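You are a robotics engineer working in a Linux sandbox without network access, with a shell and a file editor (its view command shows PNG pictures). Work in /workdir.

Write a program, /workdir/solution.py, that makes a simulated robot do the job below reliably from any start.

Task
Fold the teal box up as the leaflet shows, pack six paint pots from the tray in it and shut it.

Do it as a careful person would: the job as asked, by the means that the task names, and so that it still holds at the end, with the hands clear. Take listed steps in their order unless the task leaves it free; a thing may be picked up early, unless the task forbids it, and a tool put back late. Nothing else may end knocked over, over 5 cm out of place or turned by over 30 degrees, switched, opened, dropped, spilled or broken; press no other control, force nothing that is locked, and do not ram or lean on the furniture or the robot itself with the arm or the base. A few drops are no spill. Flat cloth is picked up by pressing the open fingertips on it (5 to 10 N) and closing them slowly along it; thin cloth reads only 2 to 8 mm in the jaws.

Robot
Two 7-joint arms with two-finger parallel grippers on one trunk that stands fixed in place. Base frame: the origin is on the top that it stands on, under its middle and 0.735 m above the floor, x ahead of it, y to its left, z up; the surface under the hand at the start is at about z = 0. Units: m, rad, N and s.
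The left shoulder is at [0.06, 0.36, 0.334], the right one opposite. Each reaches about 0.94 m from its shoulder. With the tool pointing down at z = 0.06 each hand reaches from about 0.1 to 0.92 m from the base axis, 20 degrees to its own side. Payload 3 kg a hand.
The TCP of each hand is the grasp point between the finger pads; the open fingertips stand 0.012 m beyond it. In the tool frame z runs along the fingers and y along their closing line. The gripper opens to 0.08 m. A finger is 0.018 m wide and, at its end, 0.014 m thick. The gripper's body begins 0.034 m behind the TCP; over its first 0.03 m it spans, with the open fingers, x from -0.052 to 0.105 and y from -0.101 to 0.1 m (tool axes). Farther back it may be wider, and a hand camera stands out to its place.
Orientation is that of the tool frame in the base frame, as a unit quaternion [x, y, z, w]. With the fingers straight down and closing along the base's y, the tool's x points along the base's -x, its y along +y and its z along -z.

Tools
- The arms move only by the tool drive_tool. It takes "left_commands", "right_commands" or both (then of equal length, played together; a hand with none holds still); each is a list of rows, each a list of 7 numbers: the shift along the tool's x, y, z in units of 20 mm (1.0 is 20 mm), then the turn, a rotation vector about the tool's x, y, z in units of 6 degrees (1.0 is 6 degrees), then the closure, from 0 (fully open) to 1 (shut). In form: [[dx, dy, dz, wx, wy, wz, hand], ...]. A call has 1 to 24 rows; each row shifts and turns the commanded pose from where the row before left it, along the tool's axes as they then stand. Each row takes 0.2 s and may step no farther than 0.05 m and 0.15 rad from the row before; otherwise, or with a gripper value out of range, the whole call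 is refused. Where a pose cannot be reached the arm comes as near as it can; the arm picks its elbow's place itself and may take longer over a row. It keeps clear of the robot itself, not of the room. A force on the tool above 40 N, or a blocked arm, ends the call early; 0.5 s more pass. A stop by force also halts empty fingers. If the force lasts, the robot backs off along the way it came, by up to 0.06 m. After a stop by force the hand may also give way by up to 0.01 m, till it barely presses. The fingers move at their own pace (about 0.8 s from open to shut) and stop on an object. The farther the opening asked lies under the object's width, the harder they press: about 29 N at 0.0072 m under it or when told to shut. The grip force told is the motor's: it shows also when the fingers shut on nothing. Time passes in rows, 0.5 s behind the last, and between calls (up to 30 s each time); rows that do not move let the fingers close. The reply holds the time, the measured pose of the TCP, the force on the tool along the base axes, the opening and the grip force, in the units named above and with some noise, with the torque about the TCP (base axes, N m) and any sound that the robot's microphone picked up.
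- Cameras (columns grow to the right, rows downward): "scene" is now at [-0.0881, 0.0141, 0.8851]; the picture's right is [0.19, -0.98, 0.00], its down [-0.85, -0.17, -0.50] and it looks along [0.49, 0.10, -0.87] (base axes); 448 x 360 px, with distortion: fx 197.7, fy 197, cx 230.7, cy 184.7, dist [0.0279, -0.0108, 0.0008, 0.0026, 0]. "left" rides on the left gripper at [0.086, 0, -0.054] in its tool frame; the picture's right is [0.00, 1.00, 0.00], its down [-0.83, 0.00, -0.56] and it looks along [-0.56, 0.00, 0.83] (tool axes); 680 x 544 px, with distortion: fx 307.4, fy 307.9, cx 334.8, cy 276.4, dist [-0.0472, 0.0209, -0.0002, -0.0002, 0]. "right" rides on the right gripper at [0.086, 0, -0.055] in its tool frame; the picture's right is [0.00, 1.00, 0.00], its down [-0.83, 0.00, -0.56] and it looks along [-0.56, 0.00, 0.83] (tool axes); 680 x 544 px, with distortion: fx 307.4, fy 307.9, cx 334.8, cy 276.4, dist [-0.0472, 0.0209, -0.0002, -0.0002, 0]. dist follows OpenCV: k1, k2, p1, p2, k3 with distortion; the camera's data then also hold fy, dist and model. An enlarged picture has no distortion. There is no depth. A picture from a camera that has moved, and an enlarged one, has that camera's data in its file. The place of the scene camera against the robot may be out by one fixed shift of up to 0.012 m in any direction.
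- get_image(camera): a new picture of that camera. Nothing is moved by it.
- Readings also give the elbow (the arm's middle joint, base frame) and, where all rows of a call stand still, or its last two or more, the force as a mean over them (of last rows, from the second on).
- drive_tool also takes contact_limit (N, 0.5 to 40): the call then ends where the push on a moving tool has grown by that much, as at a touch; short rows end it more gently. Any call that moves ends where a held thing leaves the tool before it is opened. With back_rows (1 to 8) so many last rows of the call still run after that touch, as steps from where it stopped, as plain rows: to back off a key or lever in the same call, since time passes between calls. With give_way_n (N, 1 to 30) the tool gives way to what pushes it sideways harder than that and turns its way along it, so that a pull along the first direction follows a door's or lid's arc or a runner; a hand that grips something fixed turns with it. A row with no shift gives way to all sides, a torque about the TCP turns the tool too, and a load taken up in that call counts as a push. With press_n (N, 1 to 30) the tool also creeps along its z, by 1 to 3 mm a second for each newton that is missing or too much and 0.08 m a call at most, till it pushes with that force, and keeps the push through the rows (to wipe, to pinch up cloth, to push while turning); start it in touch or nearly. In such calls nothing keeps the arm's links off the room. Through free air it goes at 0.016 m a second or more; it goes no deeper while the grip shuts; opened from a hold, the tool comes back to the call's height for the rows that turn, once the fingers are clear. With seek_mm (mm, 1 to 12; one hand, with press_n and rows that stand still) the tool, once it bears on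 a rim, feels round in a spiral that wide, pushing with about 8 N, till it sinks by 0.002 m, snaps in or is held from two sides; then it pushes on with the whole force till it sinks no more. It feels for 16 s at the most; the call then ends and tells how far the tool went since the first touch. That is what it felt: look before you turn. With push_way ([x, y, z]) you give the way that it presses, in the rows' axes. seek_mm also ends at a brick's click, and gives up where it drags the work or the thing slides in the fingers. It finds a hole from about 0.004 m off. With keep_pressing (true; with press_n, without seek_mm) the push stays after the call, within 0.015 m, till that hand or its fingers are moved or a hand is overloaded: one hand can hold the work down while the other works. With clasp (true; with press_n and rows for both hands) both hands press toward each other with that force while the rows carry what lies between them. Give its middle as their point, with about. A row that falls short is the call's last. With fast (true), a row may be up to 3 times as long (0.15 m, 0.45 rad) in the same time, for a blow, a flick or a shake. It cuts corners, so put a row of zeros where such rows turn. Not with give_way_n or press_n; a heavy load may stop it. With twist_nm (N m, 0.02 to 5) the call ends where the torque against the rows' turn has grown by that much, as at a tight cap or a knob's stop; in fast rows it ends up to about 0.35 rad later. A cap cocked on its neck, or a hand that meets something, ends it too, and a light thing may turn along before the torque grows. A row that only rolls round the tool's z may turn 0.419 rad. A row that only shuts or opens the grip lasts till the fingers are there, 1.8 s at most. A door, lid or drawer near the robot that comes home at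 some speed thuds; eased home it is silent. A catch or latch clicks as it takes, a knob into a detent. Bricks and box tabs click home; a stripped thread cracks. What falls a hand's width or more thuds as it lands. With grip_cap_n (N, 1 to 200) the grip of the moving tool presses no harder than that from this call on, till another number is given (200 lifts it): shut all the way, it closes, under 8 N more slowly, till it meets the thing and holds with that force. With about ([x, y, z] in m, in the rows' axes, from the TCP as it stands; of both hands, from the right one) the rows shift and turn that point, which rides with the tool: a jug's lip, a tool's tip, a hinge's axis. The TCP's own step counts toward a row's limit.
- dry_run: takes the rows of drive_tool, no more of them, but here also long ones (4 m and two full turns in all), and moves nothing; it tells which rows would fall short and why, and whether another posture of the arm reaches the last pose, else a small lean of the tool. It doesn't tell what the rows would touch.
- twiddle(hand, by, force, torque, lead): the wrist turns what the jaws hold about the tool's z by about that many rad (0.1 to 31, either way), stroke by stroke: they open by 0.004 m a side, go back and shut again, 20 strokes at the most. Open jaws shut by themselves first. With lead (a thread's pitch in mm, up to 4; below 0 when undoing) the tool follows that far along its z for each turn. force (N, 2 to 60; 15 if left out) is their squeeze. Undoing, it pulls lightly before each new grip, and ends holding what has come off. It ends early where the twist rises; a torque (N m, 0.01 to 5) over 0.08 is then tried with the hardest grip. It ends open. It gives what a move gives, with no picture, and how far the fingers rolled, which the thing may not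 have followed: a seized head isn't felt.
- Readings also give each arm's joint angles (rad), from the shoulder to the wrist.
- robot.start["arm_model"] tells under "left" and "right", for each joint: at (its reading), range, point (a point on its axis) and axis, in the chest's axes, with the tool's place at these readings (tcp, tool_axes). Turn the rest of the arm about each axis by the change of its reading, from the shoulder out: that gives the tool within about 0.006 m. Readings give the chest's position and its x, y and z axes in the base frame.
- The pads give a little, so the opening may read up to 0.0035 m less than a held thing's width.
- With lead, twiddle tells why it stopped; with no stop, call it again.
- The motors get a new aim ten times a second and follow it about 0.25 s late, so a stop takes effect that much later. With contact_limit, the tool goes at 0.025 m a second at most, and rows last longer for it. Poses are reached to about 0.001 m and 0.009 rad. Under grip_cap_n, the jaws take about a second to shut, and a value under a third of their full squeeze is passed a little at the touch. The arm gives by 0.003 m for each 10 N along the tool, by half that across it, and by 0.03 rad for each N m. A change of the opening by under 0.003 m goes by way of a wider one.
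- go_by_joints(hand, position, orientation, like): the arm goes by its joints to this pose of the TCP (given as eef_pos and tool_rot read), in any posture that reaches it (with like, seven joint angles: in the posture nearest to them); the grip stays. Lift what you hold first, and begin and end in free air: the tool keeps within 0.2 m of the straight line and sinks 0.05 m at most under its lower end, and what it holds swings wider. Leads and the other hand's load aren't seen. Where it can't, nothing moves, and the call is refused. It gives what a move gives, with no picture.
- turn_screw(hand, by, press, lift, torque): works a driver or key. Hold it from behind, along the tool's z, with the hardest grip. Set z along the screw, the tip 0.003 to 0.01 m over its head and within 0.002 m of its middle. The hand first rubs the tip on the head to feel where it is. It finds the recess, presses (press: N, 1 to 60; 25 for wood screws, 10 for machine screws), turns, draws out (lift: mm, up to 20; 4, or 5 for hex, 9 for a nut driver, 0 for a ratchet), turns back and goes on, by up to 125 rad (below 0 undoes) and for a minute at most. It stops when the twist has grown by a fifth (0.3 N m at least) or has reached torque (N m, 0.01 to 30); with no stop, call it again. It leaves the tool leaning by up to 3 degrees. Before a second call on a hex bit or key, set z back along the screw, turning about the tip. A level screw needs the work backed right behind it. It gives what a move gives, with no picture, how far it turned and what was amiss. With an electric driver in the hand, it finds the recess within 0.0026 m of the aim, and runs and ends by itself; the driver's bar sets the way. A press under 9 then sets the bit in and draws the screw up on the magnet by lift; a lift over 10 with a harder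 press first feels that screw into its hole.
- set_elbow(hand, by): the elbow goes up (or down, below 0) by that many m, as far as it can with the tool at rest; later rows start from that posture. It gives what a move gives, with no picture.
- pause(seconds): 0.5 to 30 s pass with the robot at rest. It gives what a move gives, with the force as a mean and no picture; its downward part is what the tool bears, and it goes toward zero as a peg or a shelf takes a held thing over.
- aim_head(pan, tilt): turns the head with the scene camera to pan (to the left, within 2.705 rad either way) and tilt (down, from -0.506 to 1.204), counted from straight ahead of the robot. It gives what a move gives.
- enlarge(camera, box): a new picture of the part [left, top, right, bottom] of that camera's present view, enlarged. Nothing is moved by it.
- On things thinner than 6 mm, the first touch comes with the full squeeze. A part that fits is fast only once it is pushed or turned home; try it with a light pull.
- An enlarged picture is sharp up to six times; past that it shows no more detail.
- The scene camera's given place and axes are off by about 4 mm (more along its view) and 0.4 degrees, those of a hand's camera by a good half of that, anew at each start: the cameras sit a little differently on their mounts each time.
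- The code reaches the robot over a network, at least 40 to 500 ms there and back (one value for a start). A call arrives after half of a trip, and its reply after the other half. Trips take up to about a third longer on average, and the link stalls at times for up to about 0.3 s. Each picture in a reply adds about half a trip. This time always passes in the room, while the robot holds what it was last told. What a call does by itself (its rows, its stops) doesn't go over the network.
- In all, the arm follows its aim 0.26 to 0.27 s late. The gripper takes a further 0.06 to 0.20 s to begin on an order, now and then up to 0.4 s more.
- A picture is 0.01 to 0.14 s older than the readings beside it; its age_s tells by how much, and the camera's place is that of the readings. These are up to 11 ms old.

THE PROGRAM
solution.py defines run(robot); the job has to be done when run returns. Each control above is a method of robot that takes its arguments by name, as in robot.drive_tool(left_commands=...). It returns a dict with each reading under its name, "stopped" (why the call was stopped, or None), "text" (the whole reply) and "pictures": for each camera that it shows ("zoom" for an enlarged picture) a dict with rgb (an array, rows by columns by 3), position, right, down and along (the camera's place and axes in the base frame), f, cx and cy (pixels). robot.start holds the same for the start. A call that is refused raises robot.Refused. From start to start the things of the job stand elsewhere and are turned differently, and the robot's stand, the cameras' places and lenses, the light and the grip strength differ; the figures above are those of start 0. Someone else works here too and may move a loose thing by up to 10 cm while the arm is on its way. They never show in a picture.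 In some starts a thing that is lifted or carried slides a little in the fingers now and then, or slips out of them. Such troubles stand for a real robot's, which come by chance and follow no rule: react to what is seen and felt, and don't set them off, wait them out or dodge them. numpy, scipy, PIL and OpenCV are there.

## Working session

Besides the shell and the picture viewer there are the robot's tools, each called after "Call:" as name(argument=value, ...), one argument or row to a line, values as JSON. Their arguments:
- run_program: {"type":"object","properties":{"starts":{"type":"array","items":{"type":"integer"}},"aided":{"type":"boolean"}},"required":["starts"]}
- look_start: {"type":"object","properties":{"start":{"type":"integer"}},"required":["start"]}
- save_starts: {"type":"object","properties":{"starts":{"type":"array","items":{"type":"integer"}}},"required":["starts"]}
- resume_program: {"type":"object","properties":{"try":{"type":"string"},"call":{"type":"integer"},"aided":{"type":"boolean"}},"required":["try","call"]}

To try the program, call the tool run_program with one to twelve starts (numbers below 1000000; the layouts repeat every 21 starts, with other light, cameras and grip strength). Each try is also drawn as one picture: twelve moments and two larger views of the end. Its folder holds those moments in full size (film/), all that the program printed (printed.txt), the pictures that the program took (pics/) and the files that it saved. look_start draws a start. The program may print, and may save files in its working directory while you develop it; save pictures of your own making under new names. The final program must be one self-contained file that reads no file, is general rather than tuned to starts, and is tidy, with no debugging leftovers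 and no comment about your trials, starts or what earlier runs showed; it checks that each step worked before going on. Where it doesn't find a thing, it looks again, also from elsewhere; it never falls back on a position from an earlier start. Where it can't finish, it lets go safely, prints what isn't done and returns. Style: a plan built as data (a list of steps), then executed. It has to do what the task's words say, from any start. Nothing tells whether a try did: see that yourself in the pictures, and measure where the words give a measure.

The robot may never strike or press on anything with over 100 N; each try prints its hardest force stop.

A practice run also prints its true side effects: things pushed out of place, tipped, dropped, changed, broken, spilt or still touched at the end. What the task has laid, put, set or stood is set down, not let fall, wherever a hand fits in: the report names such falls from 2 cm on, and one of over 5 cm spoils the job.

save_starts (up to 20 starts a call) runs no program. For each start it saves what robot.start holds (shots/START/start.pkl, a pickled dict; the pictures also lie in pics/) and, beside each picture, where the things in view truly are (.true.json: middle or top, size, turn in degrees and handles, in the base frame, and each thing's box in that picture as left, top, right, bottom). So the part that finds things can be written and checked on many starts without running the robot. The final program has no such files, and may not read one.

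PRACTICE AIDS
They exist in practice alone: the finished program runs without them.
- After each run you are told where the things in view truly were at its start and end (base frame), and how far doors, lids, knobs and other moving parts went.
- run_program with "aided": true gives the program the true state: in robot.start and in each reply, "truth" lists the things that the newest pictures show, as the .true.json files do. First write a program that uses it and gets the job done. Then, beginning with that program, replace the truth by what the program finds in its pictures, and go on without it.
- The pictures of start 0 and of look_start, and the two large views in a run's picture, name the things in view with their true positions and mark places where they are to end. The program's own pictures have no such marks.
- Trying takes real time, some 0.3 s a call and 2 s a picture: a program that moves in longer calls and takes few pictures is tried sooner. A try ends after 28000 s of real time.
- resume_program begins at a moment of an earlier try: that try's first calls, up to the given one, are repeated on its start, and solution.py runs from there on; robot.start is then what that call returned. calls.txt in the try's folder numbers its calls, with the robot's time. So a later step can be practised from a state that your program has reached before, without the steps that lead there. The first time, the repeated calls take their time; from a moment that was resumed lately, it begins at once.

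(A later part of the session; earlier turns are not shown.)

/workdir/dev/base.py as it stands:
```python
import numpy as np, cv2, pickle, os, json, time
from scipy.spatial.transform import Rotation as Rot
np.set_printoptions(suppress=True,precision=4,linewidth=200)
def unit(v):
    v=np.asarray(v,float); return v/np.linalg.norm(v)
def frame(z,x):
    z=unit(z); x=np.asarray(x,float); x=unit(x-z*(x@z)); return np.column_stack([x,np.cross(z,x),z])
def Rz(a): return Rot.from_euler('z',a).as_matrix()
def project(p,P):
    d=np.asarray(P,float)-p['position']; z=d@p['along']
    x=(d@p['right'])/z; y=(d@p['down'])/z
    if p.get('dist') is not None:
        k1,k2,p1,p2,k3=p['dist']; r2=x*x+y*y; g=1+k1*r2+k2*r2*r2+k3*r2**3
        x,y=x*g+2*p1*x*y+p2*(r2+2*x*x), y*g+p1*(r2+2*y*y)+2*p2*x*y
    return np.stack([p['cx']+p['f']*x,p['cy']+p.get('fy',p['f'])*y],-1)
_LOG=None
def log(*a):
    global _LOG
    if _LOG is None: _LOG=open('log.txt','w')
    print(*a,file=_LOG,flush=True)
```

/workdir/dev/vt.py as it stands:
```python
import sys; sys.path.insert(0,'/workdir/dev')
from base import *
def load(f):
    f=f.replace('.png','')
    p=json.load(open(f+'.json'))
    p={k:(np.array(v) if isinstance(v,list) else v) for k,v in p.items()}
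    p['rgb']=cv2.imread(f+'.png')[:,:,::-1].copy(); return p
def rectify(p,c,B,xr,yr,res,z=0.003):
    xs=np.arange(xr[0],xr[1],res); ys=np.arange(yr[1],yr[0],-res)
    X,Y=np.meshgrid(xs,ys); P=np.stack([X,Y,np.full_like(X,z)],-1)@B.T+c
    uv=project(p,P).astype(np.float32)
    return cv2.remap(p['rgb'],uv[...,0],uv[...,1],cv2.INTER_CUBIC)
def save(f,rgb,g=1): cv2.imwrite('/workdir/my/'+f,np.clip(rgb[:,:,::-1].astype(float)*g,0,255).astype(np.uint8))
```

View /workdir/my/a.png

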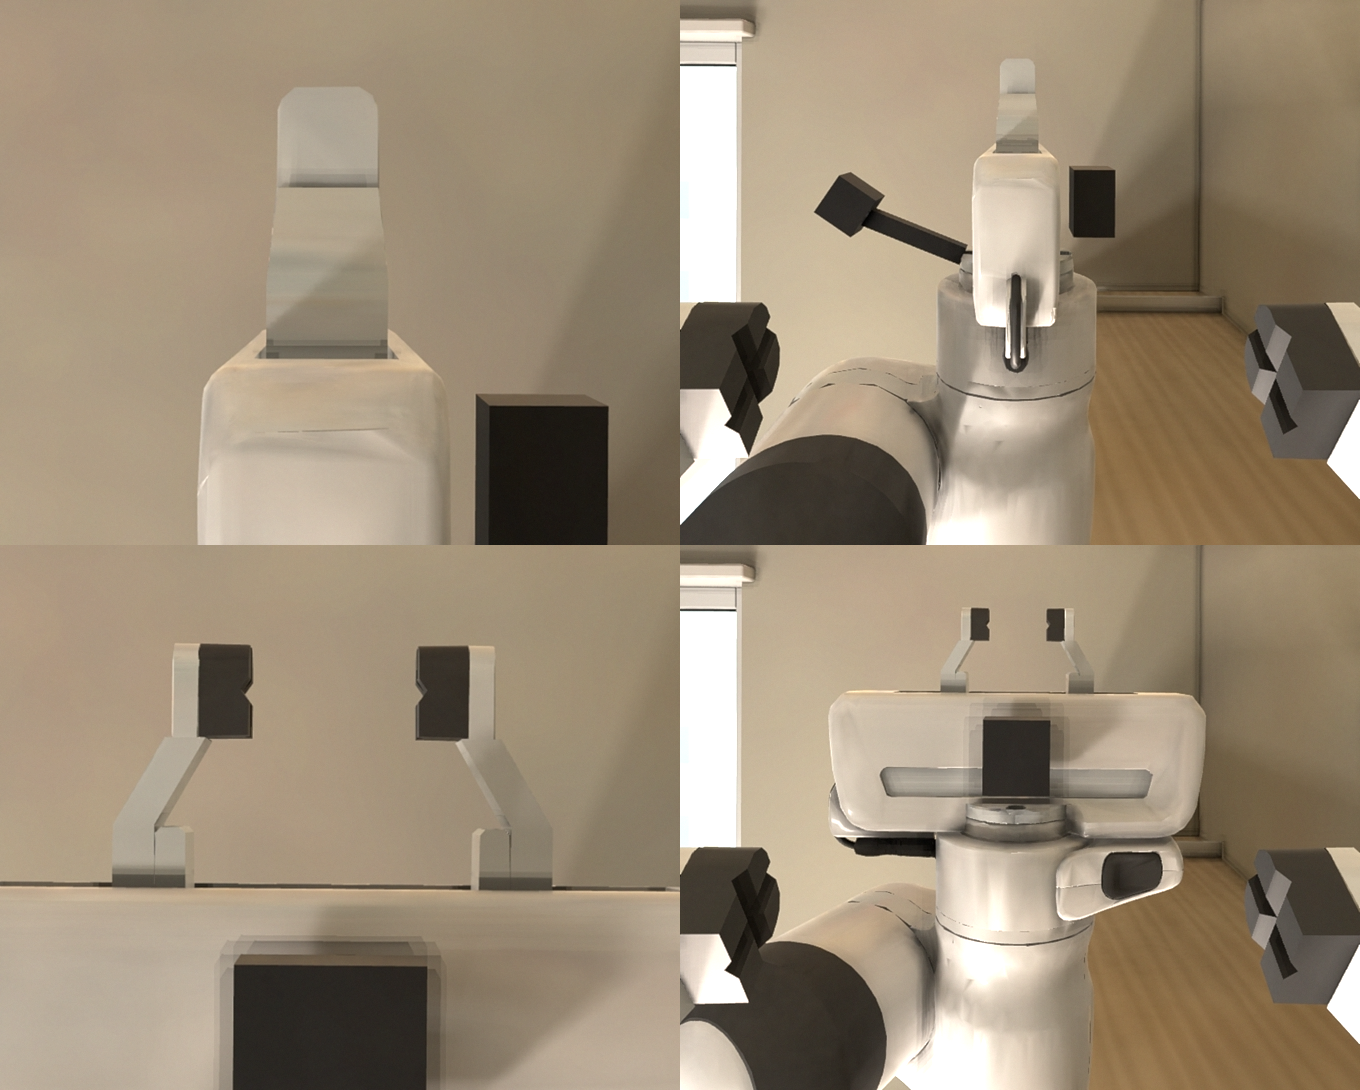

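View /workdir/my/b.png

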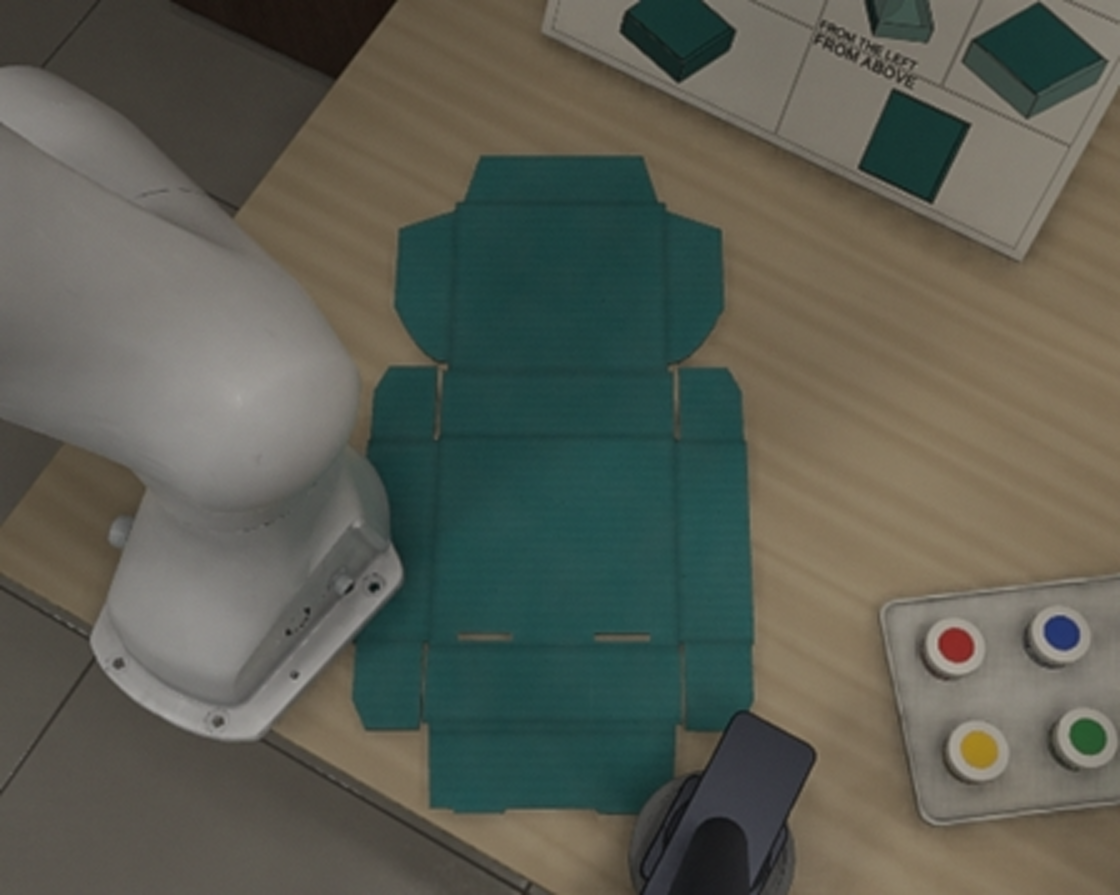

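```bash
cd /workdir && python3 -c "
import sys; sys.path.insert(0,'dev')
from vt import *
c=np.array([0.2747,0.2198,0]);B=Rz(np.radians(-20.7))
a=rectify(load('runs/005_start2/pics/003_left'),c,B,(-0.15,0.15),(-0.2,0.0),0.0004)
b=rectify(load('runs/005_start2/pics/006_left'),c,B,(-0.15,0.15),(0.0,0.14),0.0004)
d=rectify(load('runs/005_start2/pics/008_left'),c,B,(-0.15,0.15),(0.14,0.33),0.0004)
im=np.vstack([d,b,a])
f=im.astype(float); m=((f[...,1]-f[...,0])>4).astype(np.uint8)
cs,_=cv2.findContours(m,cv2.RETR_CCOMP,cv2.CHAIN_APPROX_NONE)
for k in sorted(cs,key=cv2.contourArea)[::-1][:4]:
    k=cv2.approxPolyDP(k,1.6,True)[:,0]
    print([(round(float(-150+u*0.4),1),round(float(330-v*0.4),1)) for u,v in k])
for y in np.arange(-0.2,0.33,0.02):
    v=int(round((0.33-y)/0.0004)); cv2.line(im,(0,v),(12,v),(255,255,0)); cv2.putText(im,'%d'%round(y*1000),(14,v+4),0,0.35,(255,255,0))
save('b.png',im,1.5)
def back(f,pts,R,yoff=0):
    p=load('runs/005_start2/pics/'+f)
    for u,v in pts:
        d=p['along']+p['right']*(u-p['cx'])/p['f']+p['down']*(v-p['cy'])/p['f']
        P=p['position']+d*(-0.35+yoff-p['position'][1])/d[1]
        print(f,(u,v),np.round(1000*R.T@(P-[0.4,-0.35,0.36]),1))
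R1=frame([0,0,-1],[-1,0,0]);R2=frame([0,0,-1],[0,-1,0])
back('015_zoom',[(293,87),(360,87),(279,100),(377,100),(277,187),(379,187)],R1,0.03)
back('015_zoom',[(267,345),(388,345)],R1,0.04)
back('016_zoom',[(814-680,211),(840-680,174),(884-680,195),(855-680,236),(960-680,262),(1070-680,167),(1115-680,167),(1115-680,237),(938-680,290),(1096-680,290)],R1,0.01)
back('016_zoom',[(974-680,165),(1058-680,165),(974-680,315),(1058-680,315)],R1,0.09)
back('021_zoom',[(174,645-544),(251,645-544),(174,738-544),(251,738-544),(113,826-544),(113,886-544),(193,830-544),(495,646-544),(552,828-544)],R2,0.009)
back('022_zoom',[(830-680,700-544),(845-680,691-544),(1206-680,705-544),(838-680,825-544),(983-680,720-544),(1050-680,797-544),(1182-680,860-544),(1060-680,918-544)],R2,0.02)
"
```

```text
[(61.6, 309.2), (54.0, 310.4), (45.6, 308.8), (42.0, 310.8), (38.0, 308.4), (31.2, 310.0), (-60.8, 310.0), (-72.0, 271.6), (-73.6, 269.2), (-78.0, 268.0), (-78.8, 262.0), (-120.0, 245.2), (-120.4, 180.0), (-112.8, 164.8), (-105.6, 153.2), (-94.0, 140.4), (-95.6, 140.0), (-86.4, 133.2), (-79.6, 131.6), (-78.0, 130.0), (-78.0, 127.2), (-82.4, 124.4), (-82.4, 75.2), (-83.6, 72.8), (-84.8, 72.8), (-85.6, 74.8), (-85.2, 127.6), (-86.4, 128.8), (-120.4, 128.8), (-130.4, 109.6), (-130.4, 73.6), (-132.4, 70.8), (-133.2, 28.0), (-133.2, 0.4), (-132.0, -0.8), (-132.8, -73.6), (-130.8, -77.2), (-131.2, -114.0), (-122.4, -132.4), (-120.0, -134.0), (-87.2, -134.0), (-84.8, -128.8), (-80.4, -130.4), (-78.4, -175.2), (-76.8, -183.6), (-65.6, -183.6), (-63.2, -184.4), (-60.8, -186.8), (-31.6, -186.8), (-28.0, -184.0), (26.4, -184.0), (30.8, -187.2), (59.2, -187.2), (62.4, -184.4), (75.2, -184.4), (76.4, -183.6), (79.6, -131.2), (84.4, -129.2), (85.6, -134.0), (86.8, -134.8), (120.0, -134.8), (121.2, -134.0), (130.4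, -115.6), (130.4, -79.2), (132.0, -76.4), (132.8, -57.2), (132.4, 68.8), (130.4, 72.8), (130.8, 106.8), (122.4, 125.2), (120.4, 127.2), (90.8, 128.0), (86.4, 127.2), (85.2, 96.8), (86.0, 77.6), (85.6, 72.4), (84.0, 71.6), (82.4, 75.2), (82.8, 123.6), (78.8, 126.4), (78.8, 128.8), (80.0, 130.4), (84.4, 130.8), (88.0, 132.4), (97.6, 140.0), (94.8, 140.4), (106.0, 153.6), (112.4, 163.6), (120.0, 178.8), (120.4, 243.2), (116.4, 246.0), (80.8, 260.0), (79.6, 261.2), (78.8, 266.8), (74.8, 268.0), (72.8, 270.4), (63.6, 306.4)]
[(-63.2, -71.2), (-62.0, -70.0), (-28.8, -70.0), (-27.6, -70.8), (-27.2, -72.8), (-29.6, -74.8), (-62.0, -74.4)]
[(27.2, -72.4), (29.2, -70.4), (62.4, -70.8), (63.2, -74.0), (61.2, -75.2), (31.2, -75.2), (28.0, -74.4)]
[(-84.0, -76.4), (-83.2, -80.4), (-84.8, -82.8), (-85.6, -77.2)]
015_zoom (293, 87) [ 8.3 30.  12.6]
015_zoom (360, 87) [-3.4 30.  12.7]
015_zoom (279, 100) [10.7 30.  10.3]
015_zoom (377, 100) [-6.4 30.  10.4]
015_zoom (277, 187) [11.  30.  -4.9]
015_zoom (379, 187) [-6.8 30.  -4.8]
015_zoom (267, 345) [ 12.3  40.  -32.2]
015_zoom (388, 345) [ -8.2  40.  -32.1]
016_zoom (134, 211) [110.7  10.  -66.9]
016_zoom (160, 174) [ 96.9  10.  -47.1]
016_zoom (204, 195) [ 73.3  10.  -58.2]
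016_zoom (175, 236) [ 88.8  10.  -80.2]
016_zoom (280, 262) [ 32.7  10.  -93.8]
016_zoom (390, 167) [-25.8  10.  -42.9]
016_zoom (435, 167) [-49.8  10.  -42.8]
016_zoom (435, 237) [-49.9  10.  -80.1]
016_zoom (258, 290) [  44.3   10.  -108.8]
016_zoom (416, 290) [ -39.9   10.  -108.4]
016_zoom (294, 165) [ 19.4  90.  -36.9]
016_zoom (378, 165) [-14.8  90.  -36.8]
016_zoom (294, 315) [ 19.2  90.  -98.1]
016_zoom (378, 315) [-15.1  90.  -98. ]
021_zoom (174, 101) [-9.  32.2 12.1]
021_zoom (251, 101) [-9.  17.8 12.2]
021_zoom (174, 194) [-9.  32.1 -5.2]
021_zoom (251, 194) [-9.  17.7 -5.2]
021_zoom (113, 282) [ -9.   43.4 -21.7]
021_zoom (113, 342) [ -9.   43.4 -32.9]
021_zoom (193, 286) [ -9.   28.5 -22.4]
021_zoom (495, 102) [ -9.  -27.7  12.1]
021_zoom (552, 284) [ -9.  -38.5 -21.8]
022_zoom (150, 156) [-20.   99.2 -37. ]
022_zoom (165, 147) [-20.   91.5 -32.3]
022_zoom (526, 161) [-20.  -95.2 -38.9]
022_zoom (158, 281) [ -20.    94.9 -101.8]
022_zoom (303, 176) [-20.   20.  -47.1]
022_zoom (370, 253) [-20.  -14.8 -86.8]
022_zoom (502, 316) [ -20.   -83.2 -119.1]
022_zoom (380, 374) [ -20.   -20.3 -149.4]
```

View /workdir/my/b.png

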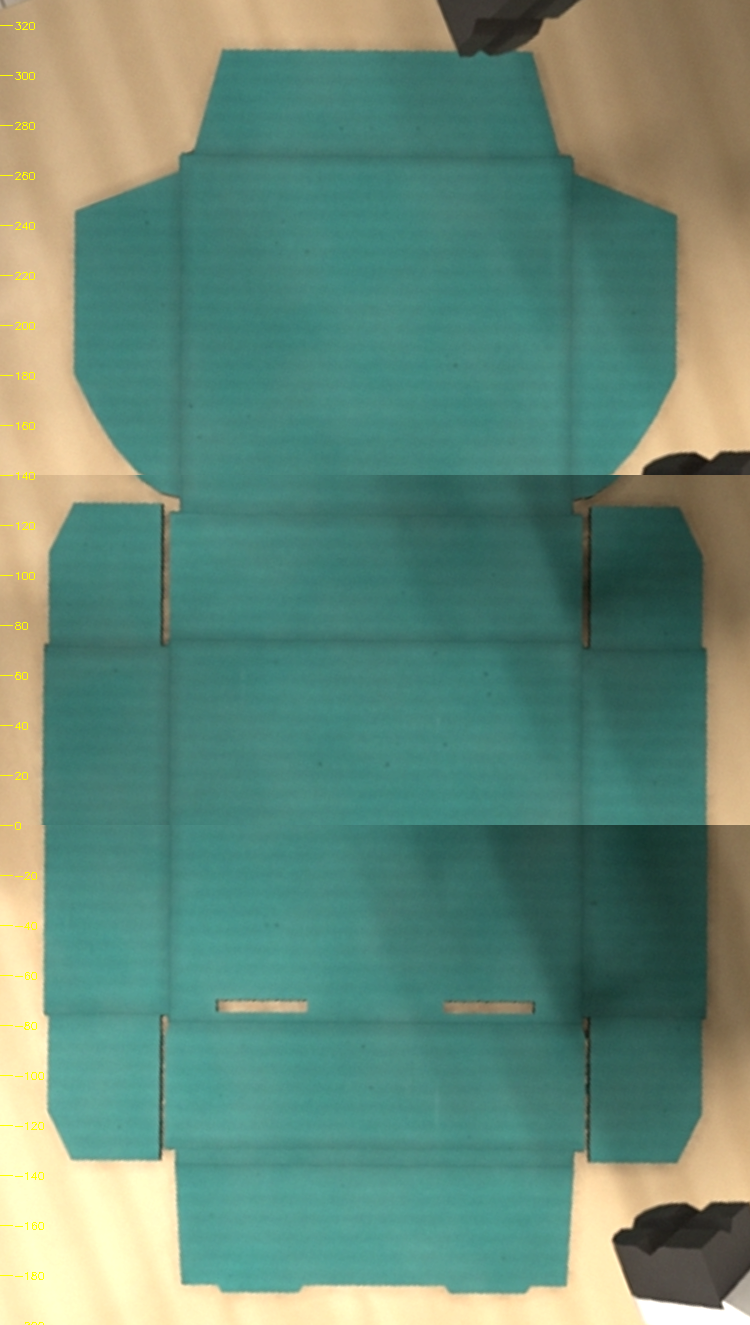

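```bash
cd /workdir && cat > dev/lib1.py <<'EOF'
from scipy.spatial.transform import Slerp
MM=0.001
def rot(axis,deg): return Rot.from_rotvec(unit(axis)*np.radians(deg)).as_matrix()
class Rig:
    def __init__(s,robot):
        s.r=robot; s.now=dict(robot.start); s.cmd={}; s.grip={}
        if 'left_eef_pos' not in s.now: s.now=robot.pause(seconds=0.5)
        for h in ('left','right'):
            s.cmd[h]=s.pose(h); s.grip[h]=float(np.clip(1-s.now[h+'_opening']/0.08,0,1))
        s.T={}; s.upd(robot.start)
    def upd(s,r):
        s.seen=[]
        for t in r.get('truth') or []:
            s.T[t['name']]=t; s.seen.append(t)
        if 'teal box' in s.T:
            t=s.T['teal box']; s.c=np.array(t['centre'],float); s.c[2]=0; s.B=Rz(np.radians(t['yaw']))
    def pose(s,h): return np.array(s.now[h+'_eef_pos']),Rot.from_quat(s.now[h+'_tool_rot']).as_matrix()
    def W(s,p): return s.c+s.B@(np.asarray(p,float)*MM)
    def L(s,p): return s.B.T@(np.asarray(p)-s.c)/MM
    def st(s,tag,hs=('left','right')):
        r=s.now
        log(tag,'t=%.1f'%r['time'],*['%s p=%s F=%s o=%.1f'%(h[0],np.round(s.L(r[h+'_eef_pos']),1),np.round(s.B.T@r.get(h+'_mean force',r[h+'_force']),1),r[h+'_opening']*1000) for h in hs],r['stopped'] or '',*[(k,v) for k,v in r.items() if 'sound' in k or 'short' in k or 'hear' in k])
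    def jump(s,h,p,R,like=None):
        kw={} if like is None else dict(like=list(like))
        s.now=s.r.go_by_joints(hand=h,position=list(map(float,p)),orientation=list(Rot.from_matrix(R).as_quat()),**kw)
        s.cmd[h]=(np.array(p),R) if not s.now['stopped'] else s.pose(h)
        log('jump',h,s.now[h+'_joint angles'],s.now['stopped'] or '')
    def rows(s,h,path,step,turn):
        p0,R0=s.cmd[h]; out=[]
        for w in path:
            p1,R1=np.asarray(w[0],float),w[1]
            if len(w)>2: s.grip[h]=w[2]
            rv=Rot.from_matrix(R0.T@R1).as_rotvec()
            n=max(1,int(np.ceil(max(np.linalg.norm(p1-p0)/step,np.linalg.norm(rv)/turn)-1e-6)))
            for i in range(n):
                Ri=R0@Rot.from_rotvec(rv*i/n).as_matrix()
                out.append([*map(float,Ri.T@(p1-p0)/n/0.02),*map(float,np.degrees(rv)/n/6),s.grip[h]])
            p0,R0=p1,R1
        s.cmd[h]=(p0,R0); return out
    def move(s,h,path,step=0.03,turn=0.12,**kw):
        rows=s.rows(h,path,step,turn)
        for i in range(0,len(rows),24):
            s.now=s.r.drive_tool(**{h+'_commands':rows[i:i+24]},**kw)
            if s.now['stopped']:
                s.cmd[h]=s.pose(h); return False
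        return True
    def both(s,pl,pr,step=0.03,turn=0.12,**kw):
        a=s.rows('left',pl,step,turn); b=s.rows('right',pr,step,turn)
        n=max(len(a),len(b))
        a+=[[0]*6+[s.grip['left']]]*(n-len(a)); b+=[[0]*6+[s.grip['right']]]*(n-len(b))
        for i in range(0,n,24):
            s.now=s.r.drive_tool(left_commands=a[i:i+24],right_commands=b[i:i+24],**kw)
            if s.now['stopped']:
                for h in s.cmd: s.cmd[h]=s.pose(h)
                return False
        return True
    def still(s,h,n=2,g=None,**kw):
        if g is not None: s.grip[h]=g
        s.now=s.r.drive_tool(**{h+'_commands':[[0]*6+[s.grip[h]]]*n},**kw)
    def look(s,tag='',cam='scene',at=(0,40,20),w=50):
        if cam=='scene':
            if not hasattr(s,'sp'): s.sp=s.r.start.get('pictures',{}).get('scene') or s.r.get_image(camera='scene')['pictures']['scene']
            u,v=project(s.sp,s.W(at)); r=s.r.enlarge(camera='scene',box=[int(u-w),int(v-w*0.8),int(u+w),int(v+w*0.8)])
        else: r=s.r.get_image(camera=cam)
        s.tr(tag,r); return r
    def tr(s,tag,r=None):
        r=r or s.now; T=r.get('truth') or []
        log('  T',tag,{t['name'][9:]:t['now'] for t in T if 'teal' in t['name'] and 'now' in t},[(t['centre'],t['yaw'],t['tilt']) for t in T if t['name']=='teal box'])
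EOF
cat > dev/e2.py <<'EOF'
def run(robot):
    g=Rig(robot); g.c=np.array([0.2747,0.2198,0]);g.B=B=Rz(np.radians(-20.7)); W=g.W
    g.still('left',1,1.0); g.still('right',1,1.0)
    # left holds the base
    RL=B@frame([0,0,-1],[-1,0,0])
    g.jump('left',W([10,-20,150]),RL)
    g.move('left',[(W([10,-20,22]),RL)]); g.st('above')
    g.move('left',[(W([10,-20,12]),RL)]*3,step=0.003); g.st('pressed')
    RR=B@rot([0,1,0],30)@frame([0,0,-1],[1,0,0])
    RR=B@frame([0,0,-1],[1,0,0])
    # right at the front edge, finger's outer face toward the box
    RR=B@frame([0,0,-1],[-1,0,0])
    y0=-182-14
    g.jump('right',W([0,y0-8,150]),RR); g.st('r above')
    g.move('right',[(W([0,y0-8,20]),RR)]); g.st('r low')
    g.move('right',[(W([0,y0-8,8]),RR)],step=0.001,contact_limit=2); g.st('r touch')
    g.still('right',3); g.st('still')
    g.move('right',[(W([0,y0-8,12.7]),RR)]*3); g.st('r lifted')
    g.look('a',at=(0,-60,0)); 
    for d in (-3,-1,1,2):
        g.move('right',[(W([0,y0+d,12.7]),RR)]*3,step=0.002); g.st('push %d'%d); g.tr('')
    g.look('cam',cam='right')
    for a in (5,10,20,30):
        r=103.5; t=np.radians(a)
        g.move('right',[(W([0,-76.5-r*np.cos(t)-14,12.7+r*np.sin(t)]),RR)]*3,step=0.003); g.st('lift %d'%a); g.tr('')
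    g.look('b',at=(0,-60,0)); g.look('cam',cam='right'); g.look('cam',cam='left')
    g.move('left',[(W([10,-20,22]),RL)]*3); g.st('left up')
EOF
cat dev/base.py dev/lib1.py dev/e2.py > solution.py
```

```text
(no output)
```

Call:
run_program(
  starts=[2],
  aided=true,
)

```text
start 2: the program crashed; ended at 10 s after 6 calls; force stops 0; side effects: paint box is still touched; picture: runs/006_start2/film.png
truly, at the start (base frame, m): teal box middle [0.275, 0.22, 0.002], turned -21.0 degrees; paint pot middle [0.133, -0.172, 0.018], turned 76.0 degrees; teal box inside top [0.275, 0.221, 0.003], turned -21.0 degrees; paint pot middle [0.202, -0.184, 0.018], turned 88.0 degrees; paint pot middle [0.271, -0.197, 0.018], turned 60.0 degrees; paint pot middle [0.214, -0.118, 0.018], turned 62.0 degrees; paint pot middle [0.145, -0.105, 0.018], turned 90.0 degrees; paint pot middle [0.283, -0.13, 0.018], turned 74.0 degrees; box leaflet middle [0.554, 0.056, 0.133], turned -107.0 degrees; folded blue t-shirt middle [0.325, -0.467, 0.031], turned -89.0 degrees; folded green t-shirt middle [0.328, -0.463, 0.01], turned -91.0 degrees; teal box right front ear middle [0.341, 0.085, 0.002], turned to -0.0 degrees (shut 90.0, open 0.0); teal box right side middle [0.377, 0.181, 0.002], turned to -0.0 degrees (shut 90.0, open 0.0); teal box right back ear middle [0.413, 0.276, 0.002], turned to 0.0 degrees (shut 90.0, open 0.0)
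truly, at the end (base frame, m): teal box middle [0.275, 0.22, 0.002], turned -21.0 degrees; paint pot middle [0.133, -0.172, 0.018], turned 76.0 degrees; paint pot middle [0.202, -0.184, 0.018], turned 88.0 degrees; paint pot middle [0.271, -0.197, 0.018], turned 60.0 degrees; paint pot middle [0.214, -0.118, 0.018], turned 62.0 degrees; paint pot middle [0.145, -0.105, 0.018], turned 90.0 degrees; paint pot middle [0.283, -0.13, 0.018], turned 74.0 degrees; teal box right side middle [0.377, 0.181, 0.002], turned to 0.0 degrees (shut 90.0, open 0.0); teal box back wall middle [0.311, 0.315, 0.002], turned to 0.0 degrees (shut 90.0, open 0.0); teal box right back ear middle [0.413, 0.276, 0.002], turned to 0.0 degrees (shut 90.0, open 0.0); teal box left back ear middle [0.208, 0.354, 0.002], turned to 0.0 degrees (shut 90.0, open 0.0); teal box lid middle [0.345, 0.406, 0.002], turned to -0.0 degrees (shut 90.0, open 0.0); teal box right lid wing middle [0.439, 0.374, 0.002], turned to 0.0 degrees (shut 90.0, open 0.0); box leaflet middle [0.554, 0.056, 0.133], turned -107.0 degrees; teal box lid flap middle [0.378, 0.492, 0.002], turned to -0.0 degrees (shut 90.0, open 0.0); folded blue t-shirt middle [0.325, -0.467, 0.031], turned -89.0 degrees
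truly, parts that move: teal box right front ear turns from 90 (shut) to 0 (open) degrees: -0 at the start, -0 to -0 on the way, 0 at the end; teal box right side turns from 90 (shut) to 0 (open) degrees: -0 at the start, -0 to -0 on the way, 0 at the end; teal box right back ear turns from 90 (shut) to 0 (open) degrees: 0 at the start, 0 to 0 on the way, 0 at the end; teal box front wall turns from 90 (shut) to 0 (open) degrees: -0 at the start, -0 to -0 on the way, 0 at the end; teal box wall top turns from 90 (shut) to 0 (open) degrees: -0 at the start, -0 to -0 on the way, -0 at the end; teal box left side turns from 90 (shut) to 0 (open) degrees: -0 at the start, -0 to -0 on the way, 0 at the end; teal box back wall turns from 90 (shut) to 0 (open) degrees: -0 at the start, -0 to -0 on the way, 0 at the end; teal box inner wall turns from 90 (shut) to 0 (open) degrees: -0 at the start, -0 to -0 on the way, -0 at the end
Traceback (most recent call last):
  File "solution.py", line 102, in run
    g.jump('right',W([0,y0-8,150]),RR); g.st('r above')
    ~~~~~~^^^^^^^^^^^^^^^^^^^^^^^^^^^^
  File "solution.py", line 45, in jump
    s.now=s.r.go_by_joints(hand=h,position=list(map(float,p)),orientation=list(Rot.from_matrix(R).as_quat()),**kw)
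          ~~~~~~~~~~~~~~~~^^^^^^^^^^^^^^^^^^^^^^^^^^^^^^^^^^^^^^^^^^^^^^^^^^^^^^^^^^^^^^^^^^^^^^^^^^^^^^^^^^^^^^^^
Refused: it found no way there; nothing moved
```

```bash
cd /workdir; cat $(ls -d runs/* | tail -1)/log.txt
```

```text
jump left [-0.3, -1.087, 1.314, 3.012, 1.251, 1.127, -0.527] 
above t=7.6 l p=[  8.9 -20.5  24. ] F=[ 0.  -0.9 -0.2] o=0.1 r p=[ 476.  -461.2  256.4] F=[-0.1  0.2 -0.7] o=0.0 
pressed t=9.5 l p=[  9.3 -20.2  15.2] F=[-2.2 -1.2 10. ] o=0.1 r p=[ 476.  -461.2  256.3] F=[-0.   0.4 -0.2] o=0.0 
```

```bash
cd /workdir && sed -i 's/RL=B@frame(\[0,0,-1\],\[-1,0,0\])/RL=B@rot([0,1,0],15)@frame([0,0,-1],[0,1,0])/; s/\[10,-20,/[40,50,/g' dev/e2.py && sed -i "s/\[40,50,12\]/[40,50,15]/; s/\[40,50,22\]/[40,50,26]/" dev/e2.py && cat dev/base.py dev/lib1.py dev/e2.py > solution.py
```

```text
(no output)
```

Call:
run_program(
  starts=[2],
  aided=true,
)

```text
start 2: the program ran to its end; ended at 63 s after 27 calls; force stops 7, the hardest at 67 N; side effects: none; picture: runs/007_start2/film.png
truly, at the start (base frame, m): teal box middle [0.275, 0.22, 0.002], turned -21.0 degrees; paint pot middle [0.133, -0.172, 0.018], turned 76.0 degrees; teal box inside top [0.275, 0.221, 0.003], turned -21.0 degrees; paint pot middle [0.202, -0.184, 0.018], turned 88.0 degrees; paint pot middle [0.271, -0.197, 0.018], turned 60.0 degrees; paint pot middle [0.214, -0.118, 0.018], turned 62.0 degrees; paint pot middle [0.145, -0.105, 0.018], turned 90.0 degrees; paint pot middle [0.283, -0.13, 0.018], turned 74.0 degrees; box leaflet middle [0.554, 0.056, 0.133], turned -107.0 degrees; folded blue t-shirt middle [0.325, -0.467, 0.031], turned -89.0 degrees; folded green t-shirt middle [0.328, -0.463, 0.01], turned -91.0 degrees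; teal box right front ear middle [0.341, 0.085, 0.002], turned to -0.0 degrees (shut 90.0, open 0.0); teal box right side middle [0.377, 0.181, 0.002], turned to -0.0 degrees (shut 90.0, open 0.0); teal box right back ear middle [0.413, 0.276, 0.002], turned to 0.0 degrees (shut 90.0, open 0.0)
truly, at the end (base frame, m): teal box middle [0.243, 0.253, 0.002], turned -33.0 degrees; paint pot middle [0.133, -0.172, 0.018], turned 76.0 degrees; teal box inside top [0.244, 0.254, 0.003], turned -33.0 degrees; paint pot middle [0.202, -0.184, 0.018], turned 88.0 degrees; paint pot middle [0.271, -0.197, 0.018], turned 60.0 degrees; paint pot middle [0.214, -0.118, 0.018], turned 62.0 degrees; paint pot middle [0.145, -0.105, 0.018], turned 90.0 degrees; paint pot middle [0.283, -0.13, 0.018], turned 74.0 degrees; teal box right back ear middle [0.39, 0.279, 0.002], turned to 0.2 degrees (shut 90.0, open 0.0); teal box right side middle [0.335, 0.193, 0.002], turned to -0.0 degrees (shut 90.0, open 0.0); teal box back wall middle [0.299, 0.339, 0.002], turned to -0.0 degrees (shut 90.0, open 0.0); teal box inner wall middle [0.156, 0.119, 0.002], turned to -0.0 degrees (shut 90.0, open 0.0); teal box right front ear middle [0.279, 0.107, 0.002], turned to 0.0 degrees (shut 90.0, open 0.0); teal box wall top middle [0.172, 0.143, 0.002], turned to -0.0 degrees (shut 90.0, open 0.0); teal box front wall middle [0.188, 0.167, 0.002], turned to 0.0 degrees (shut 90.0, open 0.0); teal box right lid wing middle [0.436, 0.369, 0.002], turned to 0.1 degrees (shut 90.0, open 0.0)
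truly, parts that move: teal box right front ear turns from 90 (shut) to 0 (open) degrees: -0 at the start, -0 to -0 on the way, 0 at the end; teal box right side turns from 90 (shut) to 0 (open) degrees: -0 at the start, -0 to 0.3 on the way, -0 at the end; teal box right back ear turns from 90 (shut) to 0 (open) degrees: 0 at the start, 0 to 0.2 on the way, 0.2 at the end; teal box back wall turns from 90 (shut) to 0 (open) degrees: -0 at the start, -0 to 0.1 on the way, -0 at the end; teal box lid turns from 90 (shut) to 0 (open) degrees: 0 at the start, -0.2 to 0 on the way, 0 at the end; teal box front wall turns from 90 (shut) to 0 (open) degrees: -0 at the start, -0 to -0 on the way, 0 at the end; teal box left side turns from 90 (shut) to 0 (open) degrees: -0 at the start, -0 to 0.3 on the way, 0.3 at the end; teal box left back ear turns from 90 (shut) to 0 (open) degrees: 0 at the start, 0 to 0.4 on the way, 0.4 at the end
```

```bash
cd /workdir; cat $(ls -d runs/* | tail -1)/log.txt
```

```text
jump left [1.478, -0.695, -1.262, 2.833, -0.775, 1.04, -0.97] 
above t=7.8 l p=[39.5 49.3 28.4] F=[ 0.2 -1.2  0.1] o=0.1 r p=[ 476.  -461.2  256.4] F=[-0.1  0.2 -0.6] o=0.0 
pressed t=9.7 l p=[39.3 50.1 17.3] F=[-2.8  2.3  9.3] o=0.1 r p=[ 476.  -461.2  256.3] F=[-0.   0.4 -0.2] o=0.0 
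jump right [0.258, -0.108, 0.309, 2.531, 0.145, 0.623, 0.67] stopped (right hand): the force on the tool passed its limit at 46 N (the readings are from after the stop); the commanded pose is now the measured one
r above t=11.7 l p=[39.3 50.1 18. ] F=[-0.1 -0.1  2.9] o=0.1 r p=[ 283.2 -239.8  223. ] F=[-0.1 -1.4  0.3] o=0.0 stopped (right hand): the force on the tool passed its limit at 46 N (the readings are from after the stop); the commanded pose is now the measured one
r low t=12.9 l p=[37.4 51.5 18.4] F=[-1.7  1.2  2. ] o=0.1 r p=[ 265.5 -235.6  218.7] F=[-2.   1.1 -0.8] o=0.0 stopped in row 3 (right hand): the force on the tool passed its limit at 59 N (the readings are from after the stop); the commanded pose is now the measured one
r touch t=14.2 l p=[37.5 51.4 18.4] F=[-0.2 -0.2 -0.2] o=0.1 r p=[ 264.8 -236.2  218.6] F=[-0.2 -0.2  0.7] o=0.0 stopped in row 3 (right hand): the force on the tool changed by as much as was asked; the commanded pose now lies on the row's line, as far along as the tool got
still t=15.5 l p=[37.5 51.4 18.4] F=[-0.2 -0.  -0.2] o=0.1 r p=[ 264.9 -236.1  218.7] F=[ 0.1 -0.3  0.5] o=0.0 
r lifted t=16.7 l p=[35.2 53.  19.2] F=[-1.7  0.9  3.1] o=0.1 r p=[ 247.6 -232.3  214. ] F=[1.2 1.1 0.1] o=0.0 stopped in row 3 (right hand): the force on the tool passed its limit at 67 N (the readings are from after the stop); the commanded pose is now the measured one
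  T a {'back wall': -0.0, 'right side': -0.0, 'right back ear': 0.2, 'lid': 0.0, 'front wall': 0.0, 'right lid wing': 0.1, 'right front ear': -0.0, 'left side': 0.3} [([0.258, 0.239, 0.002], -29.0, 0)]
push -3 t=21.4 l p=[32.7 54.  18.8] F=[ 1.5 -0.2 -0.2] o=0.1 r p=[ 232.3 -228.9  210.8] F=[ 0.2 -0.2  0.5] o=0.0 stopped in row 19 (right hand): the force on the tool passed its limit at 43 N (the readings are from after the stop); the commanded pose is now the measured one
  T  {'back wall': -0.0, 'right side': -0.0, 'right back ear': 0.2, 'lid': 0.0, 'front wall': 0.0, 'right lid wing': 0.1, 'right front ear': -0.0, 'left side': 0.3} [([0.255, 0.242, 0.002], -30.0, 0)]
push -1 t=25.5 l p=[30.6 55.2 19.1] F=[ 0.2  0.1 -0.5] o=0.1 r p=[ 217.5 -224.5  208. ] F=[0.2 0.8 0.3] o=0.0 stopped in row 18 (right hand): the force on the tool passed its limit at 42 N (the readings are from after the stop); the commanded pose is now the measured one
  T  {'right side': -0.0, 'back wall': -0.0, 'right back ear': 0.2, 'lid': 0.0, 'right lid wing': 0.1, 'front wall': 0.0, 'right front ear': 0.0, 'left side': 0.3} [([0.251, 0.246, 0.002], -31.0, 0)]
push 1 t=29.6 l p=[28.6 56.7 19.2] F=[-0.6  1.2  1.1] o=0.1 r p=[ 202.3 -220.5  204.5] F=[-0.2  1.5  0. ] o=0.0 stopped in row 17 (right hand): the force on the tool passed its limit at 42 N (the readings are from after the stop); the commanded pose is now the measured one
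  T  {'right side': -0.0, 'right back ear': 0.2, 'back wall': 0.0, 'right lid wing': 0.1, 'lid': -0.0, 'right front ear': -0.0, 'front wall': 0.0, 'left back ear': 0.4} [([0.244, 0.252, 0.002], -33.0, 0)]
push 2 t=32.8 l p=[27.3 57.8 19.6] F=[-0.9  0.3  0. ] o=0.1 r p=[ 190.3 -218.8  200.5] F=[ 0.4 -0.7 -0.1] o=0.0 stopped in row 13 (right hand): the force on the tool passed its limit at 40 N (the readings are from after the stop); the commanded pose is now the measured one
  T  {'right back ear': 0.2, 'right side': -0.0, 'back wall': -0.0, 'right lid wing': 0.1, 'lid': 0.0, 'right front ear': 0.0, 'front wall': 0.0, 'left back ear': 0.4} [([0.243, 0.253, 0.002], -33.0, 0)]
  T cam {'right back ear': 0.2, 'right side': -0.0, 'back wall': -0.0, 'right lid wing': 0.1, 'lid': 0.0, 'right front ear': 0.0, 'front wall': 0.0, 'left back ear': 0.4} [([0.243, 0.253, 0.002], -33.0, 0)]
lift 5 t=54.0 l p=[27.4 57.7 19.6] F=[ 0.2 -0.1  0.1] o=0.1 r p=[   1.6 -194.2   20.8] F=[0.2 0.2 0. ] o=0.0 
  T  {'right back ear': 0.2, 'right side': -0.0, 'back wall': -0.0, 'inner wall': -0.0, 'right front ear': 0.0, 'wall top': -0.0, 'front wall': 0.0, 'right lid wing': 0.1} [([0.243, 0.253, 0.002], -33.0, 0)]
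lift 10 t=56.0 l p=[27.4 57.7 19.6] F=[-0.1  0.1 -0.2] o=0.1 r p=[   1.5 -193.3   29.6] F=[-0.3 -0.   0.3] o=0.0 
  T  {'right back ear': 0.2, 'right side': -0.0, 'back wall': -0.0, 'inner wall': -0.0, 'right front ear': 0.0, 'wall top': -0.0, 'front wall': 0.0, 'right lid wing': 0.1} [([0.243, 0.253, 0.002], -33.0, 0)]
lift 20 t=58.5 l p=[27.4 57.7 19.6] F=[ 0.1 -0.1 -0.3] o=0.1 r p=[   0.6 -188.8   47.5] F=[ 0.4 -0.1  0.2] o=0.0 
  T  {'right back ear': 0.2, 'right side': -0.0, 'back wall': -0.0, 'inner wall': -0.0, 'right front ear': 0.0, 'wall top': -0.0, 'front wall': 0.0, 'right lid wing': 0.1} [([0.243, 0.253, 0.002], -33.0, 0)]
lift 30 t=61.0 l p=[27.4 57.7 19.6] F=[-0.  -0.2  0.3] o=0.1 r p=[   0.4 -180.9   64.1] F=[-0.2  0.  -0.1] o=0.0 
  T  {'right back ear': 0.2, 'right side': -0.0, 'back wall': -0.0, 'inner wall': -0.0, 'right front ear': 0.0, 'wall top': -0.0, 'front wall': 0.0, 'right lid wing': 0.1} [([0.243, 0.253, 0.002], -33.0, 0)]
  T b {'right back ear': 0.2, 'right side': -0.0, 'back wall': -0.0, 'inner wall': -0.0, 'right front ear': 0.0, 'wall top': -0.0, 'front wall': 0.0, 'right lid wing': 0.1} [([0.243, 0.253, 0.002], -33.0, 0)]
  T cam {'right back ear': 0.2, 'right side': -0.0, 'back wall': -0.0, 'inner wall': -0.0, 'right front ear': 0.0, 'wall top': -0.0, 'front wall': 0.0, 'right lid wing': 0.1} [([0.243, 0.253, 0.002], -33.0, 0)]
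  T cam {'right back ear': 0.2, 'right side': -0.0, 'back wall': -0.0, 'inner wall': -0.0, 'right front ear': 0.0, 'wall top': -0.0, 'front wall': 0.0, 'right lid wing': 0.1} [([0.243, 0.253, 0.002], -33.0, 0)]
left up t=63.2 l p=[26.  58.  30.4] F=[-0.1 -0.1  0.4] o=0.1 r p=[   0.3 -181.    64. ] F=[-0.2 -0.3  0.1] o=0.0 
```

```bash
cd /workdir && ls runs/007_start2/film runs/007_start2/pics; cat > dev/mont.py <<'EOF'
import sys,glob,cv2,numpy as np,os
# usage: mont.py run cols scale pattern...
run=sorted(glob.glob('/workdir/runs/'+sys.argv[1]+'*'))[-1]; cols=int(sys.argv[2]); w=int(sys.argv[3])
fs=[f for p in sys.argv[4:] for f in sorted(glob.glob(run+'/'+p))]
ims=[]
for f in fs:
    im=cv2.imread(f); im=cv2.resize(im,(w,int(w*0.8)),interpolation=cv2.INTER_AREA if im.shape[1]>w else cv2.INTER_CUBIC)
    im=(255*(im/255.)**0.7).astype(np.uint8)
    cv2.putText(im,os.path.basename(f)[:-4],(3,14),0,0.45,(0,255,255),1); ims.append(im)
while len(ims)%cols: ims.append(ims[0]*0)
cv2.imwrite('/workdir/my/m.jpg',np.vstack([np.hstack(ims[i:i+cols]) for i in range(0,len(ims),cols)]),[1,88]); print(len(fs))
EOF
python3 dev/mont.py 007 3 448 'film/0[2-7]*'
```

```text
runs/007_start2/film:
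00_0s.png
01_6s.png
02_12s.png
03_17s.png
04_26s.png
05_33s.png
06_39s.png
07_44s.png
08_50s.png
09_56s.png
10_61s.png
11_63s.png

runs/007_start2/pics:
000_left.json
000_left.png
000_right.json
000_right.png
000_scene.json
000_scene.png
013_zoom.json
013_zoom.png
021_right.json
021_right.png
034_zoom.json
034_zoom.png
035_right.json
035_right.png
036_left.json
036_left.png
6
```

View /workdir/my/m.jpg

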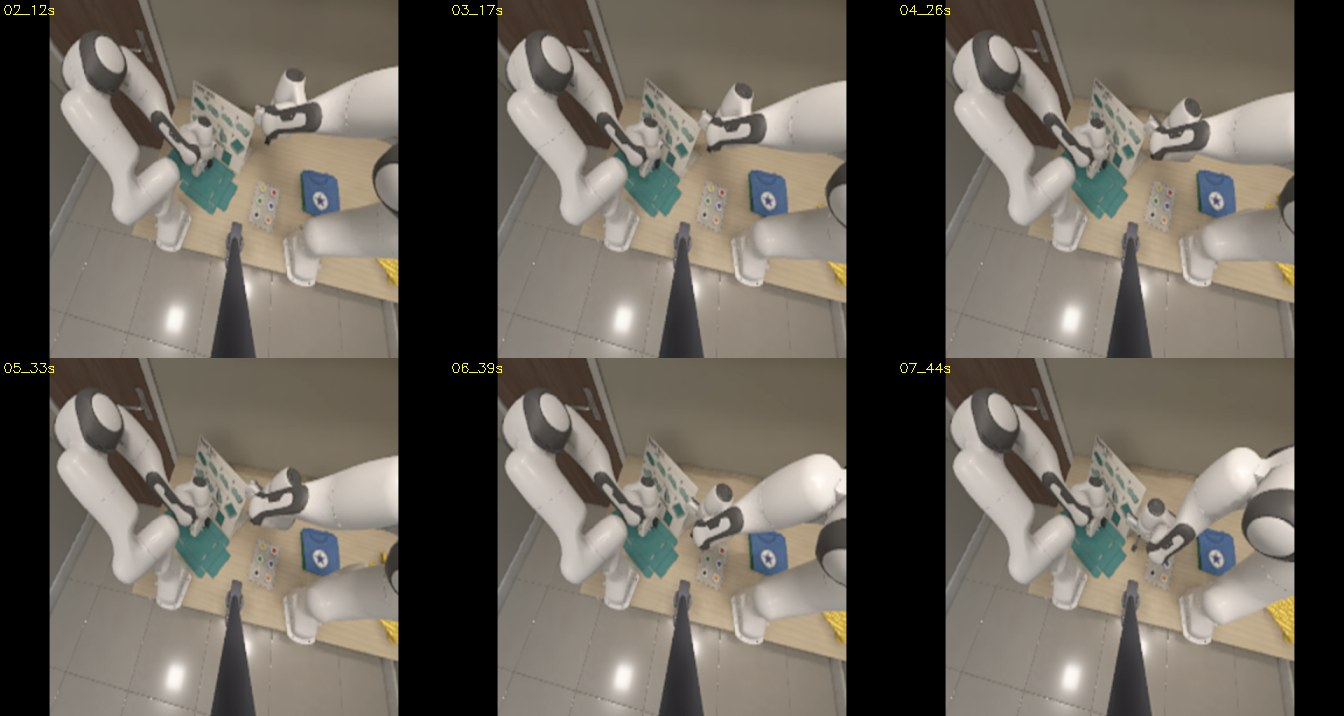

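```bash
cd /workdir && python3 - <<'EOF'
s=open('dev/lib1.py').read()
s=s.replace("""        log('jump',h,s.now[h+'_joint angles'],s.now['stopped'] or '')
""","""        log('jump',h,s.now[h+'_joint angles'],s.now['stopped'] or '')
        assert not s.now['stopped']
    def rise(s):
        P={h:s.cmd[h] for h in s.cmd}
        s.both(*[[(np.r_[P[h][0][:2],0.36],P[h][1],1.0),(np.r_[0.42,y,0.36],P[h][1],1.0)] for h,y in (('left',0.2),('right',-0.25))],step=0.045)
""")
s=s.replace("""                s.cmd[h]=s.pose(h); return False
""","""                s.cmd[h]=s.pose(h); log('STOP',s.now['stopped'][:90]); assert 'contact_limit' in kw; return False
""")
s=s.replace("r['stopped'] or '',*[","*[")
open('dev/lib1.py','w').write(s)
s=open('dev/e2.py').read()
s=s.replace("g.still('left',1,1.0); g.still('right',1,1.0)","g.rise()")
s=s.replace("g.jump('left',W([40,50,150]),RL)","g.jump('left',W([40,50,250]),RL)").replace("y0-8,150","y0-8,250")
open('dev/e2.py','w').write(s)
EOF
cat dev/base.py dev/lib1.py dev/e2.py > solution.py
```

```text
(no output)
```

Call:
run_program(
  starts=[2],
  aided=true,
)

```text
start 2: the program ran to its end; ended at 36 s after 23 calls; force stops 1, the hardest at 40 N; side effects: none; picture: runs/008_start2/film.png
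truly, at the start (base frame, m): teal box middle [0.275, 0.22, 0.002], turned -21.0 degrees; paint pot middle [0.133, -0.172, 0.018], turned 76.0 degrees; teal box inside top [0.275, 0.221, 0.003], turned -21.0 degrees; paint pot middle [0.202, -0.184, 0.018], turned 88.0 degrees; paint pot middle [0.271, -0.197, 0.018], turned 60.0 degrees; paint pot middle [0.214, -0.118, 0.018], turned 62.0 degrees; paint pot middle [0.145, -0.105, 0.018], turned 90.0 degrees; paint pot middle [0.283, -0.13, 0.018], turned 74.0 degrees; box leaflet middle [0.554, 0.056, 0.133], turned -107.0 degrees; folded blue t-shirt middle [0.325, -0.467, 0.031], turned -89.0 degrees; folded green t-shirt middle [0.328, -0.463, 0.01], turned -91.0 degrees; teal box right front ear middle [0.341, 0.085, 0.002], turned to -0.0 degrees (shut 90.0, open 0.0); teal box right side middle [0.377, 0.181, 0.002], turned to -0.0 degrees (shut 90.0, open 0.0); teal box right back ear middle [0.413, 0.276, 0.002], turned to 0.0 degrees (shut 90.0, open 0.0)
truly, at the end (base frame, m): teal box middle [0.277, 0.223, 0.002], turned -21.0 degrees; teal box inside top [0.277, 0.225, 0.003], turned -21.0 degrees; paint pot middle [0.202, -0.184, 0.018], turned 88.0 degrees; paint pot middle [0.271, -0.197, 0.018], turned 60.0 degrees; paint pot middle [0.214, -0.118, 0.018], turned 62.0 degrees; paint pot middle [0.145, -0.105, 0.018], turned 90.0 degrees; paint pot middle [0.283, -0.13, 0.018], turned 74.0 degrees; teal box inner wall middle [0.22, 0.074, 0.004], turned to 0.6 degrees (shut 90.0, open 0.0); teal box back wall middle [0.313, 0.319, 0.002], turned to 0.0 degrees (shut 90.0, open 0.0); teal box wall top middle [0.23, 0.1, 0.002], turned to 0.9 degrees (shut 90.0, open 0.0); teal box right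 side middle [0.379, 0.184, 0.002], turned to 0.0 degrees (shut 90.0, open 0.0); teal box right back ear middle [0.415, 0.279, 0.002], turned to 0.1 degrees (shut 90.0, open 0.0); teal box front wall middle [0.241, 0.127, 0.002], turned to 0.8 degrees (shut 90.0, open 0.0); teal box left front ear middle [0.138, 0.166, 0.002], turned to -0.0 degrees (shut 90.0, open 0.0); teal box right front ear middle [0.343, 0.088, 0.002], turned to -0.0 degrees (shut 90.0, open 0.0); teal box left side middle [0.174, 0.262, 0.002], turned to 0.0 degrees (shut 90.0, open 0.0)
truly, parts that move: teal box right front ear turns from 90 (shut) to 0 (open) degrees: -0 at the start, -0 to -0 on the way, -0 at the end; teal box right side turns from 90 (shut) to 0 (open) degrees: -0 at the start, -0 to -0 on the way, 0 at the end; teal box right back ear turns from 90 (shut) to 0 (open) degrees: 0 at the start, 0 to 0.1 on the way, 0.1 at the end; teal box back wall turns from 90 (shut) to 0 (open) degrees: -0 at the start, -0 to -0 on the way, 0 at the end; teal box right lid wing turns from 90 (shut) to 0 (open) degrees: 0 at the start, 0 to 0 on the way, 0 at the end; teal box front wall turns from 90 (shut) to 0 (open) degrees: -0 at the start, -0 to 0.9 on the way, 0.8 at the end; teal box lid turns from 90 (shut) to 0 (open) degrees: 0 at the start, 0 to 0 on the way, -0 at the end; teal box left side turns from 90 (shut) to 0 (open) degrees: -0 at the start, -0 to -0 on the way, 0 at the end
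```

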